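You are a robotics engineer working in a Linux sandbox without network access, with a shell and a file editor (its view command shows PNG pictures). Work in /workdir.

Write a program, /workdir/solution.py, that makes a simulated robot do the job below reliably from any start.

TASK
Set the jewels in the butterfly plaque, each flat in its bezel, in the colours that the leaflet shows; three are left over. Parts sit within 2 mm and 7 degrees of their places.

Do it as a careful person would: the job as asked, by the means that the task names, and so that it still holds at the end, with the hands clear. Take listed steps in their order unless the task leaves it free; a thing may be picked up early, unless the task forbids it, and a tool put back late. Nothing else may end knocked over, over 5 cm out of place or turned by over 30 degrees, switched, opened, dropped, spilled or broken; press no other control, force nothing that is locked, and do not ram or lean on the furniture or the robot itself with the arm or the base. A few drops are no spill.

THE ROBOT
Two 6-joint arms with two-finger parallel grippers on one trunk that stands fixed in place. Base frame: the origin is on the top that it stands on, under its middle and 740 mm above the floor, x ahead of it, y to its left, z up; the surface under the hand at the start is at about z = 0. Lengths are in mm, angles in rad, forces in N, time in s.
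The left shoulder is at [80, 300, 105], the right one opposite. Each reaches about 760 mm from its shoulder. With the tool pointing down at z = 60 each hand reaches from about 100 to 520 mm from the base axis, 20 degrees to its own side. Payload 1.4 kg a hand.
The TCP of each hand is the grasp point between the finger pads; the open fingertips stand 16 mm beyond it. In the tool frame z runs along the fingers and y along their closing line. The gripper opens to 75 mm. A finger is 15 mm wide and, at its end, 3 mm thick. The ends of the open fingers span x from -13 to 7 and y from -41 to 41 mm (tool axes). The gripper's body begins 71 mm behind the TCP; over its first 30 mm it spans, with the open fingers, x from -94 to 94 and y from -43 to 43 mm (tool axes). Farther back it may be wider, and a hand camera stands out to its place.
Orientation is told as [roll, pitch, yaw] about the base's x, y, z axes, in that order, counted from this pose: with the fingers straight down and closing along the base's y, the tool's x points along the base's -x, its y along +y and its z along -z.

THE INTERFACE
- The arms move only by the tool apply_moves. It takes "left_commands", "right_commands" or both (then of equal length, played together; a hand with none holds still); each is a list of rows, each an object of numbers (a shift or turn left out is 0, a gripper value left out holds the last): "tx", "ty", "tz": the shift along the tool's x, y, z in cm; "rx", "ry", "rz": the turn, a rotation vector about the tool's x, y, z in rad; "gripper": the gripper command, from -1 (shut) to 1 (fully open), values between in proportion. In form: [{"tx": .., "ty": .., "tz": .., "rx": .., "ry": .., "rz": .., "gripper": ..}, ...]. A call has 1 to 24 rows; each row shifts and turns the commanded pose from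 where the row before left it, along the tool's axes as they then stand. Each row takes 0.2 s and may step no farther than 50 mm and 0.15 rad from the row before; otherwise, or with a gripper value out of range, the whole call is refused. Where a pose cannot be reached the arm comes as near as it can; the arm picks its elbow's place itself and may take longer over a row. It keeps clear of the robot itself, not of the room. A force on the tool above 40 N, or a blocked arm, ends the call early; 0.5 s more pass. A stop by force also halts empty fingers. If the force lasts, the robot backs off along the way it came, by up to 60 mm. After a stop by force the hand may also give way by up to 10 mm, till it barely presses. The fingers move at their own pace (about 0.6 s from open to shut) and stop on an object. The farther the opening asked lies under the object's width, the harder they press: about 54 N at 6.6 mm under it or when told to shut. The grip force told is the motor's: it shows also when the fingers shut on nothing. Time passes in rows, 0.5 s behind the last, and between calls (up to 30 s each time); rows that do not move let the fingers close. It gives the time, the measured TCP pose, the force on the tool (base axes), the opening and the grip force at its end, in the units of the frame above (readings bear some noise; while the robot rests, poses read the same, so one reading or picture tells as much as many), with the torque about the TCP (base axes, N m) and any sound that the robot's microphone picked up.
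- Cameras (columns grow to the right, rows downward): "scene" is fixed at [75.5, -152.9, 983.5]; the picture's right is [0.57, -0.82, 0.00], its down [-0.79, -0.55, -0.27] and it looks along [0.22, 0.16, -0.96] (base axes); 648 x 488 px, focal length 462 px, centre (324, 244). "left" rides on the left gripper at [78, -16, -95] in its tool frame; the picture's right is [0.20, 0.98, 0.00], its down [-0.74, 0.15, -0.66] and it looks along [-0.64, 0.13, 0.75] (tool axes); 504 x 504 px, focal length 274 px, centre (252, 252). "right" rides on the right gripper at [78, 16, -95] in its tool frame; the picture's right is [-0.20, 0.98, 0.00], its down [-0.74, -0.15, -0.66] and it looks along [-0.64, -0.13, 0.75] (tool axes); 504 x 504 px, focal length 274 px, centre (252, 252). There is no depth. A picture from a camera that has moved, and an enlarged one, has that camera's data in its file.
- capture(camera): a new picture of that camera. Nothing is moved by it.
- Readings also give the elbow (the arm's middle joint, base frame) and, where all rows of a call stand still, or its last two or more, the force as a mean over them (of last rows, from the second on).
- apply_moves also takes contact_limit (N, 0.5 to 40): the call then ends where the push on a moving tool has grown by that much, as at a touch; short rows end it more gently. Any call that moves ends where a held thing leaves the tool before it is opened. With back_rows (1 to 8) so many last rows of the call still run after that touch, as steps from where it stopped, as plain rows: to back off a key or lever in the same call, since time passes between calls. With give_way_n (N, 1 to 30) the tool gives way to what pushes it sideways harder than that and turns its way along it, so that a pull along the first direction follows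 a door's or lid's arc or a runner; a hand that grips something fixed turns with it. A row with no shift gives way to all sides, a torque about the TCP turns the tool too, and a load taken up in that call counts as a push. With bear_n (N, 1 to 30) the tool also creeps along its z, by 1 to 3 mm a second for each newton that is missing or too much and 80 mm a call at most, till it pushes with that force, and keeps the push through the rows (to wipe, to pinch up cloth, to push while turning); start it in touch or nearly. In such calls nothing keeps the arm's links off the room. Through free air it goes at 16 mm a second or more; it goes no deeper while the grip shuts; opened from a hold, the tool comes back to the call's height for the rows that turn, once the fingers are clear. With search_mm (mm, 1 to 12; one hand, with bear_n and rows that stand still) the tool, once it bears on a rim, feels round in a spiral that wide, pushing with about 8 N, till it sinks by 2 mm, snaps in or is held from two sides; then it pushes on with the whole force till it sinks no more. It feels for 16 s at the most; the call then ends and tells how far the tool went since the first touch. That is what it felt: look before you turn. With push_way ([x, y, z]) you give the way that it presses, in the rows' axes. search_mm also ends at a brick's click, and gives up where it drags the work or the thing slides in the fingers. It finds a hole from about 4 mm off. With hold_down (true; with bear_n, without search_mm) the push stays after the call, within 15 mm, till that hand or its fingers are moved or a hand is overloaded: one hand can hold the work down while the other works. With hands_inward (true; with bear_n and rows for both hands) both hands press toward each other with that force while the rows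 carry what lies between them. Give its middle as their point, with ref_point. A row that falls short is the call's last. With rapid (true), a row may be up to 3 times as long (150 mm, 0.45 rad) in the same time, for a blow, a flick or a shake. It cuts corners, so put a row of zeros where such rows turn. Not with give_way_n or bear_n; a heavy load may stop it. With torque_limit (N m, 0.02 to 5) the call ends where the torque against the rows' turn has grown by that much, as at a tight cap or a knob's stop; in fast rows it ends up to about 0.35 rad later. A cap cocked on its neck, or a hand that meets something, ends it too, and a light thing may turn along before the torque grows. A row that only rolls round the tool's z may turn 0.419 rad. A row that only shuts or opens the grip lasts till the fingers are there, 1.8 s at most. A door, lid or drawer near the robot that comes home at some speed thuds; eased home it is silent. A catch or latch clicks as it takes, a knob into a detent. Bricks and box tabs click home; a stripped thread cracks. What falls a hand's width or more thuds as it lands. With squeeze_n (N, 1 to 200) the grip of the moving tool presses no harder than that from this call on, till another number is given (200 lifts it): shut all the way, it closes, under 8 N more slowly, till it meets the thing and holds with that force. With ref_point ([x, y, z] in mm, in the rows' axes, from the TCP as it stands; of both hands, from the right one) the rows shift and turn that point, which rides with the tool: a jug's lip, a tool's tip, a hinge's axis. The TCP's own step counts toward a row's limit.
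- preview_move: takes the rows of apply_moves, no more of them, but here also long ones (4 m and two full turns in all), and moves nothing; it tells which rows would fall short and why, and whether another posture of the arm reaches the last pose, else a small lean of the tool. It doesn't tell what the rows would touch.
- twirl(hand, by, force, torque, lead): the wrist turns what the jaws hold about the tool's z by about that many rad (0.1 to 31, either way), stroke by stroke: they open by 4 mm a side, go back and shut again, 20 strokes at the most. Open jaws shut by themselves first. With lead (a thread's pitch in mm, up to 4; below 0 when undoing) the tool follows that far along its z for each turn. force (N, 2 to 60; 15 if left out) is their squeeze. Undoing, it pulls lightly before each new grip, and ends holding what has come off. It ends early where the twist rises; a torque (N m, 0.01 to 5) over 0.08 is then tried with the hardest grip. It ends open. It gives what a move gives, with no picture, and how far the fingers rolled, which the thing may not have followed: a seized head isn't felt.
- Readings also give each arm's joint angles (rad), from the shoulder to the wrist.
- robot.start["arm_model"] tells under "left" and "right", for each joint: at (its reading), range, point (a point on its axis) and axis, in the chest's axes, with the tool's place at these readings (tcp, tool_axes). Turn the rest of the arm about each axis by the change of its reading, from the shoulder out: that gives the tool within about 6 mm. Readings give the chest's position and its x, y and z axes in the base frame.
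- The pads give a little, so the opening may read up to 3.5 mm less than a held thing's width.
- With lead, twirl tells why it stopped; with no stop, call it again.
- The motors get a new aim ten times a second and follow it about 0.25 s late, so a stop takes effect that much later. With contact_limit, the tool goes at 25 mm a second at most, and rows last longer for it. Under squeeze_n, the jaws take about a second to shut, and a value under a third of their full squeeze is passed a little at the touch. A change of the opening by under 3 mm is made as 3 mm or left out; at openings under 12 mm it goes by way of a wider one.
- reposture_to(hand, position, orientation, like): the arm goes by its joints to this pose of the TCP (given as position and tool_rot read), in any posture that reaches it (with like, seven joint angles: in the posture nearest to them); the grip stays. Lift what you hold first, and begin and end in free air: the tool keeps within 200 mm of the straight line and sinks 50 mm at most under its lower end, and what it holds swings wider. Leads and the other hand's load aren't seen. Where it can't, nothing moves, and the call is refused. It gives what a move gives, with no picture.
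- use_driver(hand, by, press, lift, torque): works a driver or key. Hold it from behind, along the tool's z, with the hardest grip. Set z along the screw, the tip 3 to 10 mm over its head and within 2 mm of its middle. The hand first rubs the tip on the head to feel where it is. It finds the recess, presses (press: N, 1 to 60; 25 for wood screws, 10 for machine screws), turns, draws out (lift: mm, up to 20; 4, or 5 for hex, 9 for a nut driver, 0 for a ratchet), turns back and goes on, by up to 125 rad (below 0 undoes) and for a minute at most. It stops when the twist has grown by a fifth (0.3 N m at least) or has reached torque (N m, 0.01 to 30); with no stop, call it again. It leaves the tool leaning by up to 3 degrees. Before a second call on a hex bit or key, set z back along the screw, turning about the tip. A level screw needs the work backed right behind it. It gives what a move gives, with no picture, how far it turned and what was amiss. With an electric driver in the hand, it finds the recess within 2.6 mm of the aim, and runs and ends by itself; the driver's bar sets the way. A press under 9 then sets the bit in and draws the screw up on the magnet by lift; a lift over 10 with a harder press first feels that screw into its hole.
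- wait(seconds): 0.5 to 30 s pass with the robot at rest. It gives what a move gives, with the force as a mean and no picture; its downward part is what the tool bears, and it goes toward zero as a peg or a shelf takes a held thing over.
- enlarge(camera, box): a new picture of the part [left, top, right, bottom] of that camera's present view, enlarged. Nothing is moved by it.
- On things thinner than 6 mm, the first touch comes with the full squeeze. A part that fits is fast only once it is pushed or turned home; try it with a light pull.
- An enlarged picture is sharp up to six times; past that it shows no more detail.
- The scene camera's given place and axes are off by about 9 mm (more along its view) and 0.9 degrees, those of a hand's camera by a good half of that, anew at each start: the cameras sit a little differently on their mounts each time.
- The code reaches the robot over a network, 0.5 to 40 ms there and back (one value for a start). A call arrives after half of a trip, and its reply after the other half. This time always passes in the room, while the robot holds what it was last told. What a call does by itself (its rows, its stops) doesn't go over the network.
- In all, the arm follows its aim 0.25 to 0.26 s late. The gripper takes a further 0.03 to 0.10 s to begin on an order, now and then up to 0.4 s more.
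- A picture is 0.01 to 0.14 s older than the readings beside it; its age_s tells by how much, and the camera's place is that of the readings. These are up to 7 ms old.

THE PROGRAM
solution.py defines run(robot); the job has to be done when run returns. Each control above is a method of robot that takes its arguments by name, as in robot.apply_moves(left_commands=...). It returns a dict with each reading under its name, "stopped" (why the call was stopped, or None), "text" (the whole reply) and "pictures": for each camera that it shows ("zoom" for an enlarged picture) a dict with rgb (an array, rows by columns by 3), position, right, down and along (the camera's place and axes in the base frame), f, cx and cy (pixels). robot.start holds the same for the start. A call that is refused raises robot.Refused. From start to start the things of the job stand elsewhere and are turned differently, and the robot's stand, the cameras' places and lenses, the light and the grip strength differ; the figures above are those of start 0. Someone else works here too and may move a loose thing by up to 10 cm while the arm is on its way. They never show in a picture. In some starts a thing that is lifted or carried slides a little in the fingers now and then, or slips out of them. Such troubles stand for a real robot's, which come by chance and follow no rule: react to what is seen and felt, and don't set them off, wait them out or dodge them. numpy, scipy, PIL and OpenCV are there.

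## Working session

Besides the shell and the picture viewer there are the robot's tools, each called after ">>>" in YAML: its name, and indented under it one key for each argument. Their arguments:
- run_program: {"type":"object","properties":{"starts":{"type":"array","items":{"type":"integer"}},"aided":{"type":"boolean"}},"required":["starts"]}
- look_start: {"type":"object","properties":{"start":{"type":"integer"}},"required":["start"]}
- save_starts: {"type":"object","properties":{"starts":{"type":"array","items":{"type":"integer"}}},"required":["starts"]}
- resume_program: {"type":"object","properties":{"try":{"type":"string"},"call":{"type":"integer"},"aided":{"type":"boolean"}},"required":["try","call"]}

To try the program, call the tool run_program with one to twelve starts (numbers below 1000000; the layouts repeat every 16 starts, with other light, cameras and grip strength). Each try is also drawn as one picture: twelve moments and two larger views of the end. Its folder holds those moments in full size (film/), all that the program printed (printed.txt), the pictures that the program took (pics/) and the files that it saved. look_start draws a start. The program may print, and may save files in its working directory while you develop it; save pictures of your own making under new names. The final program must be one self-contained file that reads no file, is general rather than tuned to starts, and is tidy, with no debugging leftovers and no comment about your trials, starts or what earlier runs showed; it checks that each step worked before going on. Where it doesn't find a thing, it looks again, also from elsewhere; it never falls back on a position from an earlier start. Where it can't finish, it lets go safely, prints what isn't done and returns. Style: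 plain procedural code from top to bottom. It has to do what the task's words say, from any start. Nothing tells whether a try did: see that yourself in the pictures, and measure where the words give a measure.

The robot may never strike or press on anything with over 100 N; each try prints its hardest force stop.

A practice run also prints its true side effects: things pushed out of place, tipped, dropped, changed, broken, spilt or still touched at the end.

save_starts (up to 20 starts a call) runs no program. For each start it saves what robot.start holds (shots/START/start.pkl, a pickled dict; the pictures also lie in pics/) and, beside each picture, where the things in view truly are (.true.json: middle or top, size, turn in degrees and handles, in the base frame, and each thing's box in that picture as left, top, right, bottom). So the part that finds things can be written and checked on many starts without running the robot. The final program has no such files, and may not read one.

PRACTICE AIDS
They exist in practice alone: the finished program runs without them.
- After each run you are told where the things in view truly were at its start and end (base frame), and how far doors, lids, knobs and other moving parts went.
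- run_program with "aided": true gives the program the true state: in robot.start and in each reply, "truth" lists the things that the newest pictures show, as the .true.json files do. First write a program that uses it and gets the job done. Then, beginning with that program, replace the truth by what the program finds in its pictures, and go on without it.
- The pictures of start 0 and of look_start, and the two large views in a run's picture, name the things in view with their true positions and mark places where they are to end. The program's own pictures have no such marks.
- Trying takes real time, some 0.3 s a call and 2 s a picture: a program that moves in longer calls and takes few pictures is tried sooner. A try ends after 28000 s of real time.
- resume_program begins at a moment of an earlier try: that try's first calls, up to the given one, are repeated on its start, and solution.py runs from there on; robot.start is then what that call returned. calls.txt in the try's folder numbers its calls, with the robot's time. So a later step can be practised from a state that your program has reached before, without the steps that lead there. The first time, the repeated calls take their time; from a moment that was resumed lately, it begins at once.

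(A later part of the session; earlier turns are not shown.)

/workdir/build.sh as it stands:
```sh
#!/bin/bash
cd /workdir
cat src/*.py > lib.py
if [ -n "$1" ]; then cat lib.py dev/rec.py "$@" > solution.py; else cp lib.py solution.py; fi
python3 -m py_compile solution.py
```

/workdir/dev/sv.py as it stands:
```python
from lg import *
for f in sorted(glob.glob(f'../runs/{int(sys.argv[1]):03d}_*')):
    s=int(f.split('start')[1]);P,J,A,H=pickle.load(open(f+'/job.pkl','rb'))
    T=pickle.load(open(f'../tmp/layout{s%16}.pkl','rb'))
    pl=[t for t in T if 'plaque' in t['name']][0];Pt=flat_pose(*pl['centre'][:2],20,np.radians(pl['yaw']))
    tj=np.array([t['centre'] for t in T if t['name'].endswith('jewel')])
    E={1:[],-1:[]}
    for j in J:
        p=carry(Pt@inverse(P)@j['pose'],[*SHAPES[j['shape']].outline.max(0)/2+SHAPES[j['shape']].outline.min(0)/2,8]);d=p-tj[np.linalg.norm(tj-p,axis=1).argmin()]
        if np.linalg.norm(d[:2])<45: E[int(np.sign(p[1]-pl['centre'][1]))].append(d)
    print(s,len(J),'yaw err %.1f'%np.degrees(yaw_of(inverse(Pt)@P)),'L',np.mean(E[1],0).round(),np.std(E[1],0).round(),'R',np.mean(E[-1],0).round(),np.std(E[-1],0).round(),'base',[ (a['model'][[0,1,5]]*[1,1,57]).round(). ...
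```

```bash
cd /workdir && cat src/80_planning.py src/85_handling.py src/90_job.py; cat dev/rec.py
```

```text
# ---------------------------------------------------------------- choosing the hand and the grip

GRIP_HEIGHT = 6.2  # of the fingertips over a jewel's base: above the bezel's rim, on the jewel's upright sides
PITCHES = (0, -0.12, 0.12, -0.24, 0.24, -0.36, 0.36, -0.48, 0.48)
CLEARANCE = 8.0  # between an open finger and the jewel


def grips_of(shape):
    """Poses of the hand in the jewel's frame, with the jewel's width there and a cost."""
    return [SimpleNamespace(width=width, spoilt=False, cost=3 * abs(pitch) + 6 * pitch ** 2 + 0.02 * width,
                            hand=pose((shape.grip_x, 0, GRIP_HEIGHT + 4.5 * abs(pitch)), rot_z(yaw) @ rot_y(pitch)))
            for yaw, width in shape.grips for pitch in PITCHES]


def alike_poses(shape, T):
    """The poses in which a jewel looks the same."""
    return [T @ flat_pose(0, 0, 0, 2 * np.pi * k / shape.folds) for k in range(shape.folds)]


def finger_gap(job, jewel, hand, width):
    """How near the opened fingers come to other jewels."""
    fingers = carry(hand, [(x, side * (width / 2 + y), 0) for x in (-6, 0, 7) for y in (2, CLEARANCE + 4) for side in (1, -1)])
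    others = [carry(pose_of(job, other), other.shape.edge_points[::3]) for other in job.jewels
              if other is not jewel and apart(pose_of(job, other), hand) < 65]
    return np.linalg.norm(np.vstack(others)[:, None, :2] - fingers[:, :2], axis=-1).min() if others else 50.0


def best_stance(job, arm, jewel, T, grip):
    """The easiest way for an arm to have a jewel at the pose T: its cost, and the one of the alike poses to take."""
    best = (np.inf, None)
    for alike in alike_poses(jewel.shape, T):
        hand = alike @ grip.hand
        room = room_for(arm, hand)
        if room > 0:
            room = min(room, room_for(arm, raised(hand, TRAVEL_HEIGHT - hand[2, 3])))
        if room > 0:
            cost = 0.12 * joints_for(arm, hand)[5] ** 2 + 3 * max(0.2 - room, 0) + bearing_of(arm, hand[:3, 3])[0] / 1000
            cost += 0.5 * max(5 - finger_gap(job, jewel, hand, grip.width), 0) ** 2
            best = min(best, (cost, alike), key=lambda stance: stance[0])
    return best


def best_transfer(job, jewel, start, goal, limit=np.inf):
    """The best arm and grip to take a jewel up at one pose and, if a goal is given, to set it down there."""
    best = SimpleNamespace(cost=limit, arm=None)
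    for grip in sorted(grips_of(jewel.shape), key=lambda grip: grip.cost):
        for arm in job.arms:
            if grip.cost < best.cost:
                cost, alike = best_stance(job, arm, jewel, start, grip)
                if goal is not None and cost + grip.cost < best.cost:
                    cost += best_stance(job, arm, jewel, goal, grip)[0]
                if cost + grip.cost < best.cost:
                    best = SimpleNamespace(cost=cost + grip.cost, arm=arm, grip=grip, jewel=jewel, start=alike)
    return best


def resting_places(job, jewel):
    """Free places for a jewel: where jewels were taken from the trays, and the bare table beside and before the plaque."""
    others = [pose_of(job, other) for other in job.jewels if other is not jewel]
    table = [pose((x, y, 0)) for x in range(140, int(job.plaque[0, 3]) + 100, 50) for y in range(-350, 351, 50)]
    table = [T for T in table if 45 < from_plaque(job, T[:3, 3]) < 160
             and all(apart(T, other) > 110 for other in job.vacated + [other.pose for other in job.jewels if other.seat is None])]
    return [T for T in job.vacated + table if from_plaque(job, T[:3, 3]) > 35 and all(apart(T, other) > 50 for other in others)]


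def best_relay(job, arm, goal):
    """Where to set down the held jewel, if possible so that it can be taken anew and brought to the goal."""
    best, jewel = (np.inf, None), arm.held
    turns = max(12 // jewel.shape.folds, 1)
    for place in resting_places(job, jewel):
        for turn in range(turns):
            T = flat_pose(*place[:3, 3], 2 * np.pi * turn / turns / jewel.shape.folds)
            cost, alike = best_stance(job, arm, jewel, T, arm.grip)
            cost += apart(T, hand_of(arm)) / 1000
            if cost < best[0] and goal is not None:
                cost += best_transfer(job, jewel, T, goal, min(best[0] - cost, 6.0)).cost + 1e-6
            best = min(best, (cost, alike), key=lambda relay: relay[0])
    return best[1]


# ---------------------------------------------------------------- taking and setting

SQUEEZE = 20.0


def nearest_alike(shape, T, model):
    return min(alike_poses(shape, T), key=lambda alike: abs(yaw_of(inverse(model) @ alike)))


def go_above(job, arm, hand):
    travel(job, arm, raised(hand, TRAVEL_HEIGHT - hand[2, 3]))


def see_jewel(arm, jewel, T, spread):
    """Measures a jewel near the pose T with a hand camera. Returns its pose, or None."""
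    X = inverse(camera_of(arm)) @ T
    picture = picture_of(arm.robot, arm.side, ring(X, abs(jewel.shape.outline).max() + 10))
    tries = []
    for widening in (1, 2.5, 4):
        tries.append(find_jewel(picture, jewel, X, spread * np.minimum(widening, [2, 2, 2, 4, 4, 4]), fingers_of(arm)))
        score, found = max(tries, key=lambda fit: fit[0])
        if score > 0.4:
            break
    return nearest_alike(jewel.shape, camera_of(arm) @ found, T) if score > 0.28 else None


def is_empty(arm):
    return arm.opening < 8


def see_held(arm):
    """Measures how the jewel sits between the fingers. A grip that would not get it into a bezel is spoilt."""
    if is_empty(arm):
        raise Setback("the jewel is not between the fingers")
    T = see_jewel(arm, arm.held, hand_of(arm) @ inverse(arm.grip.hand), IN_HAND)
    if T is not None:
        arm.grip.hand = inverse(T) @ hand_of(arm)
    fingertips = carry(arm.grip.hand, [(x, y * arm.opening / 2, 0) for x in (-5, 5) for y in (-1, 1)])
    if T is None or tilt_of(arm.grip.hand) > 0.7 or fingertips[:, 2].min() < 1.5:
        arm.grip.spoilt = True


def pick(job, plan):
    """Takes up a jewel, after the hand camera has shown the fingers at its sides."""
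    arm, jewel, grip = plan.arm, plan.jewel, plan.grip
    set_fingers(arm, MAX_OPENING)
    go_above(job, arm, plan.start @ grip.hand)
    seen = identify(job, arm, carry(plan.start, [0, 0, 11]), jewel.hue, 28)
    if seen is None or seen.shape is not jewel.shape:
        forget_around(job, plan.start)
        survey_trays(job)
        raise Setback("the jewel is not where it was")
    T = jewel.pose = nearest_alike(jewel.shape, seen.pose, plan.start)
    if abs(yaw_of(inverse(plan.start) @ T)) > 0.3:
        raise Setback("the jewel lies turned")
    set_fingers(arm, grip.width + 2 * CLEARANCE)
    settle(arm, raised(T @ grip.hand, 18), within=2.5)
    for attempt in range(6):
        settle(arm, (levelled(T, T[2, 3]) if tilt_of(T) < 0.06 else T) @ grip.hand, within=1.5, step=10.0)
        T = see_jewel(arm, jewel, T, RESTING * [1.5, 1.5, 1, 1, 1, 1])
        if T is None:
            raise Setback("the jewel is not between the open fingers")
        jewel.pose = T
        error = to_vector(inverse(T @ grip.hand) @ hand_of(arm))
        error[2] = hand_of(arm)[2, 3] - (T @ grip.hand)[2, 3]
        if (abs(error) < np.array([2.0, 2.5, 1.6, 0.06, 0.06, 0.06]) * (1 + 0.1 * attempt)).all():
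            break
    else:
        raise Setback("the fingers do not come to the jewel's sides")
    arm.held, arm.grip = jewel, grip
    set_fingers(arm, 0, squeeze_n=SQUEEZE)
    if from_plaque(job, T[:3, 3]) > 35 and all(apart(T, place) > 30 for place in job.vacated):
        job.vacated.append(T)
    move(arm, raised(hand_of(arm), 15), 10.0)
    see_held(arm)


def let_go(arm):
    """Opens the fingers just clear of the jewel, and raises them off it."""
    jewel, arm.held = arm.held, None
    jewel.pose = hand_of(arm) @ inverse(arm.grip.hand)
    set_fingers(arm, arm.opening + 11)
    move(arm, raised(hand_of(arm), 16), 5.0)


def see_seat(job, arm, index, model, spreads):
    """The pose in which a jewel, turned about like the model, lies in a bezel, as the hand camera shows it."""
    plaque = see_plaque(job, arm, spreads)
    if plaque is None:
        find_plaque(job)
    if plaque is None or apart(plaque @ SEATS[index], model) > 15 or abs(yaw_of(inverse(plaque) @ job.plaque)) > 0.1:
        raise Setback("the plaque is not where it was")
    return nearest_alike(SHAPES[BEZELS[index][0]], plaque @ SEATS[index], model)


def misplacement(shape, T, seat):
    """How far a jewel is from its seat: sideways at its worst corner, and upward at its lowest and its highest."""
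    corners = at_height(shape.outline, 0)
    offsets = carry(inverse(nearest_alike(shape, seat, T)) @ T, corners) - corners
    return np.linalg.norm(offsets[:, :2], axis=1).max(), offsets[:, 2].min(), offsets[:, 2].max()


def see_misplacement(job, arm, index, seat, anew):
    """The seat, and how far aside of it and above it the held jewel is. With anew, the grip is measured too."""
    seat = see_seat(job, arm, index, seat, [None, NEAR, FAR])
    if anew:
        see_held(arm)
    if arm.grip.spoilt:
        raise Setback("the jewel has shifted in the fingers")
    aside, _, top = misplacement(arm.held.shape, hand_of(arm) @ inverse(arm.grip.hand), seat)
    return seat, aside, top


def sink(job, arm, index, seat):
    """Lines the jewel up over the rim and lowers it. Returns the seat, and whether the jewel went in."""
    for look in range(5):
        settle(arm, raised(seat, BEZEL_HEIGHT + 3) @ arm.grip.hand, within=1.0, step=6.0)
        seat, aside, top = see_misplacement(job, arm, index, seat, look == 0)
        if aside < 1.1 + 0.15 * look and top < BEZEL_HEIGHT + 6:
            break
    for deep_enough in (1.4, 2.2, 2.8):
        move(arm, raised(seat, -1.5) @ arm.grip.hand, 3.0, touching=True)
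        seat, aside, top = see_misplacement(job, arm, index, seat, True)
        if top < deep_enough and aside < 2.0:
            return seat, True
    return seat, False


def is_seated(job, arm, jewel, index):
    """Looks whether a jewel lies flat in a bezel, and notes where it is."""
    seat = see_seat(job, arm, index, job.plaque @ SEATS[index], [None, NEAR, FAR])
    T, jewel.seat = see_jewel(arm, jewel, seat, IN_HAND), None
    jewel.pose = seat if T is None else T
    aside, bottom, top = misplacement(jewel.shape, jewel.pose, seat)
    if T is not None and aside < 1.6 and top < 1.8 and top - bottom < 1.8:
        jewel.seat = index
    return jewel.seat is not None


def set_in_bezel(job, arm, index, seat):
    jewel = arm.held
    go_above(job, arm, seat @ arm.grip.hand)
    seat = see_misplacement(job, arm, index, seat, True)[0]
    settle(arm, raised(seat, 18) @ arm.grip.hand, within=2.0)
    for _ in range(4):
        seat, sunk = sink(job, arm, index, seat)
        if sunk:
            break
    else:
        arm.grip.spoilt = True
        raise Setback("the jewel does not sink into its bezel")
    let_go(arm)
    if not is_seated(job, arm, jewel, index):
        raise Setback("the jewel does not lie flat in its bezel")


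def set_down(job, arm, T):
    """Sets the held jewel down at a free place."""
    if T is None:
        raise Setback("there is no free place for the jewel")
    go_above(job, arm, T @ arm.grip.hand)
    see_held(arm)
    settle(arm, raised(T, 10) @ arm.grip.hand, within=2.5)
    move(arm, raised(T, -3) @ arm.grip.hand, 3.0, touching=True)
    let_go(arm)


# ---------------------------------------------------------------- the job

DIRECT_LIMIT = 5.0  # beyond this cost a jewel is rather set down on the way and taken anew


def advance(job, index):
    """Takes the next step toward filling a bezel. Returns False if there is no jewel for it."""
    seat = job.plaque @ SEATS[index]
    for arm in job.arms:
        if arm.held:
            cost, alike = best_stance(job, arm, arm.held, seat, arm.grip)
            if not fits(job, arm.held, index):
                set_down(job, arm, best_relay(job, arm, None))
            elif cost < DIRECT_LIMIT and not arm.grip.spoilt:
                set_in_bezel(job, arm, index, alike)
            else:
                set_down(job, arm, best_relay(job, arm, seat))
            return True
    jewels = search_jewels(job, index)
    plans = [best_transfer(job, jewel, jewel.pose, seat, DIRECT_LIMIT) for jewel in jewels]
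    if not any(plan.arm for plan in plans):
        plans = [best_transfer(job, jewel, jewel.pose, None) for jewel in jewels]
    if not any(plan.arm for plan in plans):
        return False
    pick(job, min(plans, key=lambda plan: plan.cost))
    return True


def recover(job):
    """After a setback: raises the hands. A jewel that has left the fingers has to be found anew."""
    for arm in job.arms:
        if arm.held and is_empty(arm):
            job.last_missed = (arm.held.pose[:2, 3] + hand_of(arm)[:2, 3]) / 2
            forget(job, arm.held)
            arm.held = None
        lift(arm)
        if not arm.held:
            set_fingers(arm, MAX_OPENING)


def attempt(job, step, *arguments):
    """Takes a step. After a setback it recovers, and returns None."""
    try:
        return step(job, *arguments)
    except Setback as setback:
        print(f"Setback: {setback}")
    for _ in range(3):
        try:
            return recover(job)
        except Setback as setback:
            print(f"Setback: {setback}")


def fill(job, index):
    for _ in range(16):
        if index not in empty_bezels(job) or attempt(job, advance, index) is False:
            break


def inspect(job, jewel):
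    """Looks once more at a jewel that was set."""
    plan = best_transfer(job, jewel, pose_of(job, jewel), None)
    if plan.arm is None:
        return True
    set_fingers(plan.arm, MAX_OPENING)
    go_above(job, plan.arm, plan.start @ plan.grip.hand)
    return is_seated(job, plan.arm, jewel, jewel.seat)


def put_away(job, arm):
    if arm.held:
        set_down(job, arm, best_relay(job, arm, None))
    park(job, arm)
    return True


def run(robot):
    job = SimpleNamespace(robot=robot, arms=[make_arm(robot, side) for side in SHOULDERS], plaque=None, calibrated=False,
                          hues=None, jewels=[], vacated=[], last_missed=(300, 0))
    for _ in range(5):
        if not job.calibrated:
            attempt(job, calibrate)
    for _ in range(2):
        if job.calibrated and job.hues is None:
            attempt(job, read_leaflet)
    for _ in range(3):
        if job.hues is not None and empty_bezels(job):
            attempt(job, survey_trays)
            for index in empty_bezels(job):
                fill(job, index)
            for jewel in 2 * list(job.jewels):
                if jewel.seat is not None and not jewel.inspected:
                    jewel.inspected = attempt(job, inspect, jewel)
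    for arm in job.arms:
        attempt(job, put_away, arm) or attempt(job, put_away, arm)
    for index in empty_bezels(job):
        print(f"Not done: the {BEZELS[index][0]} at {BEZELS[index][1:3]} on the plaque")


# ---- dev recorder
import pickle, time, traceback
LOG = []
STATE = dict(call=0, t=0)
def _slim(v):
    if isinstance(v, dict) and "rgb" in v:
        return {k: x for k, x in v.items() if k not in ("rgb", "colours")}
    if isinstance(v, SimpleNamespace):
        d = vars(v)
        if "edge_points" in d: return d["name"]
        if "arms" in d: return dict(plaque=d.get("plaque"))
        return {k: _slim(x) for k, x in d.items() if k not in ("robot", "picture", "doubt")}
    if isinstance(v, (list, tuple)): return [_slim(x) for x in v]
    if isinstance(v, np.ndarray): return v.copy()
    if isinstance(v, (int, float, str, bool, type(None), np.generic)): return v
    return None
class _Robot:
    def __init__(s, r): s.r = r; s.start = r.start; s.Refused = r.Refused
    def __getattr__(s, name):
        def call(**kw):
            STATE["call"] += 1
            if STATE["call"] > STATE.get("cap", 1100): raise RuntimeError("call cap")
            r = getattr(s.r, name)(**kw)
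            STATE["t"] = r.get("t", STATE["t"])
            for p in r.get("pictures", {}).values(): p["call"] = STATE["call"]; p["camera"] = kw.get("camera")
            LOG.append(dict(kind=name, call=STATE["call"], kw=kw, r={k: v for k, v in r.items() if k != "pictures" and (k != "text" or r.get("stopped") or "out of reach" in v)}))
            return r
        return call
def _wrap(name):
    f = globals()[name]
    def g(*a, **k):
        e = dict(kind=name, call=STATE["call"], t=STATE["t"], args=_slim(a)); LOG.append(e)
        try:
            r = f(*a, **k)
        except Setback as x:
            e["error"] = str(x); raise
        e.update(result=_slim(r), end=STATE["call"], after=_slim(a[:2])); return r
    globals()[name] = g
for _n in ("track_plaque see_plaque find_jewel see_jewel see_held move set_fingers pick set_in_bezel set_down misplacement identify "
           "fit_plaque see_fingertips find_fingertip calibrate find_plaque note_jewels fill read_leaflet leaflet_hues match_drawing check_plaque see_seat inspect recover is_seated plaque_has_moved let_go").split():
    if _n in globals(): _wrap(_n)
_print = print
def print(*a): _print(STATE['call'], *[str(x)[:400] for x in a])
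_run = run
def run(robot):
    t0 = time.time()
    try:
        _run(_Robot(robot))
    except Exception:
        traceback.print_exc(); print(traceback.format_exc()[-400:])
    print("calls", STATE["call"], "robot time", STATE["t"], "real", round(time.time() - t0), "cpu", round(time.process_time()))
    pickle.dump(LOG, open("log.pkl", "wb"))
```

```bash
cd /workdir && ./build.sh dev/x0.py && cd dev && python sv.py 19 2>&1 | tail -12; cat x0.py; cat lg.py tr.py truth.py; ls ../runs | tail -3
```

```text
103 16 yaw err 1.1 L [-1. -5.  0.] [1. 1. 0.] R [-0. -6.  2.] [1. 1. 1.] base [[-1.0, 0.0, 0.0], [10.0, -4.0, 1.0]]
109 16 yaw err 0.6 L [3. 5. 3.] [1. 1. 1.] R [-1. -2.  0.] [1. 2. 0.] base [[0.0, 0.0, -0.0], [-13.0, -8.0, -1.0]]
136 16 yaw err 2.1 L [8. 1. 0.] [1. 2. 1.] R [ 0. -1. -0.] [1. 1. 0.] base [[-0.0, -0.0, 0.0], [30.0, -4.0, 3.0]]
140 16 yaw err 1.4 L [ 2. -3.  0.] [1. 1. 1.] R [-2. -8.  1.] [0. 1. 1.] base [[-1.0, -0.0, 0.0], [-5.0, -6.0, 1.0]]
145 16 yaw err 0.3 L [-0. -2.  2.] [1. 0. 1.] R [-1.  4.  1.] [1. 1. 1.] base [[1.0, 0.0, -0.0], [-28.0, 1.0, 1.0]]

import sys,pickle,glob,json;sys.path.insert(0,'/workdir')
from lib import *
import lib
np.set_printoptions(suppress=True,linewidth=190,precision=2)
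def folder(n):
    r,_,st=str(n).partition('/');return glob.glob(f'/workdir/runs/{int(r):03d}_start{st or "*"}')[0]
import functools
@functools.cache
def load(n): return pickle.load(open(folder(n)+'/log.pkl','rb'))
_F={}
def png(n,call):
    if n not in _F:
        fs=sorted((f for f in glob.glob(folder(n)+'/pics/*.png') if not f.split('/')[-1].startswith('000_')),key=lambda f:int(f.split('/')[-1].split('_')[0]))
        _F[n]=dict(zip([e['call'] for e in load(n) if e['kind'] in('capture','enlarge')],fs))
    return cv2.imread(_F[n][call])[:,:,::-1].copy()
def pic(n,p):
    w=dict(rgb=cv2.imread(folder(n)+f'/pics/000_{p["camera"]}.png')[:,:,::-1]);return with_colours(dict(p,rgb=png(n,p['call'])),w)
def vec(T): return to_vector(T)*[1,1,1,57.3,57.3,57.3]
def show(ims,cols=4,name='a',size=378):
    ims=[cv2.resize(i,(size,int(size*i.shape[0]/i.shape[1])),interpolation=cv2.INTER_AREA) for i in ims];ims=[np.pad(i,((0,size-i.shape[0]),(0,0),(0,0))) for i in ims]
    ims+=[ims[0]*0]*(-len(ims)%cols);cv2.imwrite(f'/workdir/tmp/{name}.png',np.vstack([np.hstack(ims[i:i+cols]) for i in range(0,len(ims),cols)])[:,:,::-1])
def dots(im,uv,col=(255,0,0),r=1):
    for u in uv:
        if abs(u).max()<5000: cv2.circle(im,tuple(np.rint(u*8).astype(int).tolist()),int(r*8),col,-1,cv2.LINE_AA,3)
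    return im
def bright(im,k=1.3): return (255*(im/255*k).clip(0,1)**0.75).astype(np.uint8)
def pic_at(n,call):
    png(n,call);f=_F[n][call];J=json.load(open(f[:-4]+'.json'))
    cam=[e for e in load(n) if e['call']==call and e['kind'] in('capture','enlarge')][0]['kw']['camera']
    return pic(n,dict(J,call=call,camera=cam))
from lg import *
# usage: tr.py run from to  -> trace and picture sheet
n=sys.argv[1];a,b=(int(sys.argv[2]),int(sys.argv[3])) if len(sys.argv)>3 else (0,1e9)
L=load(n);ims={};NS=SimpleNamespace
for e in L:
    if not a<=e['call']<=b: continue
    k=e['kind'];r=e.get('result');err=e.get('error','')
    if k=='move':
        if err: print(e['call'],'move',err);continue
        A=NS(**e['after'][0]);H=hand_of(A);G=e['args'][1];print(e['call'],'  move',A.side[0],G[:3,3].round(1),'err',(H[:3,3]-G[:3,3]).round(1),vec(inverse(G)@H)[3:].round(1),'droop',(A.droop*1000).round(),'F',np.round([x for x in L if x['call']==e['end'] and x['kind']=='apply_moves'][0]['r'][A.side+'_wrist_force']))
    elif k=='apply_moves':
        if e['r']['stopped'] or 'text' in e['r']: print(e['call'],'STOP',e['r']['stopped'],e['r'].get('text','')[:300])
    elif k=='set_fingers': print(e['call'],'fingers',round(e['args'][1],1),'->',e.get('after',[{}])[0].get('opening'),err)
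    elif k=='find_jewel':
        p=e['args'][0];P=pic(n,p);j=NS(shape=SHAPES[e['args'][1]['shape']],hue=e['args'][1]['hue']);X0=e['args'][2];F=e['args'][4]
        print(p['call'],'    jewel',j.shape.name,'%.2f'%r[0],vec(inverse(X0)@r[1]).round(1).tolist())
        im=bright(P['rgb']);dots(im,jewel_edges(P,j.shape,r[1],F)[1],(255,0,0) if r[0]<0.28 else (255,255,255),1.2)
        cv2.putText(im,str(p['call']),(5,25),0,0.9,(255,255,0),2);ims[p['call']]=im
    elif k=='see_plaque':
        print(e['call'],'    plaque',None if r is None else vec(inverse(e['after'][0]['plaque'])@r).round(1),'' if np.allclose(e['args'][0]['plaque'],e.get('after',e['args'])[0]['plaque']) else 'MOVED')
    elif k=='fit_plaque':
        if r is None: p=e['args'][1];im=png(n,p['call']);cv2.putText(im,str(p['call']),(5,25),0,0.9,(255,255,0),2);ims[p['call']]=im
    elif k=='see_held': print(e['call'],'    held',err or vec(inverse(e['after'][0]['grip']['hand'])).round(1))
    elif k=='misplacement': print(e['call'],'    off',vec(inverse(nearest_alike(SHAPES[e['args'][0]],e['args'][2],e['args'][1]))@e['args'][1]).round(1),np.round(r,1))
    elif k=='identify': print(e['call'],'identify',e['args'][1] and e['args'][1]['side'],e['args'][2].round(),round(np.degrees(e['args'][3])),None if r is None else (r['shape'],vec(r['pose'])[[0,1,5]].round()))
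    elif k in('pick','set_in_bezel','set_down','fill','calibrate','see_fingertips','check_plaque'): print(e['call'],k.upper(),r if r is not None else '',err)
if ims: show(list(ims.values())[-20:],5,size=302)
import json,glob,numpy as np,pickle
def truth(n):
    T={}
    for f in glob.glob(f'/workdir/shots/{n}/pics/*.true.json'):
        for t in json.load(open(f))['things']: T[(t['name'],*t['centre'])]=t
    return list(T.values())
def start(n): return pickle.load(open(f'/workdir/shots/{n}/start.pkl','rb'))
019_start136
019_start140
019_start145
```

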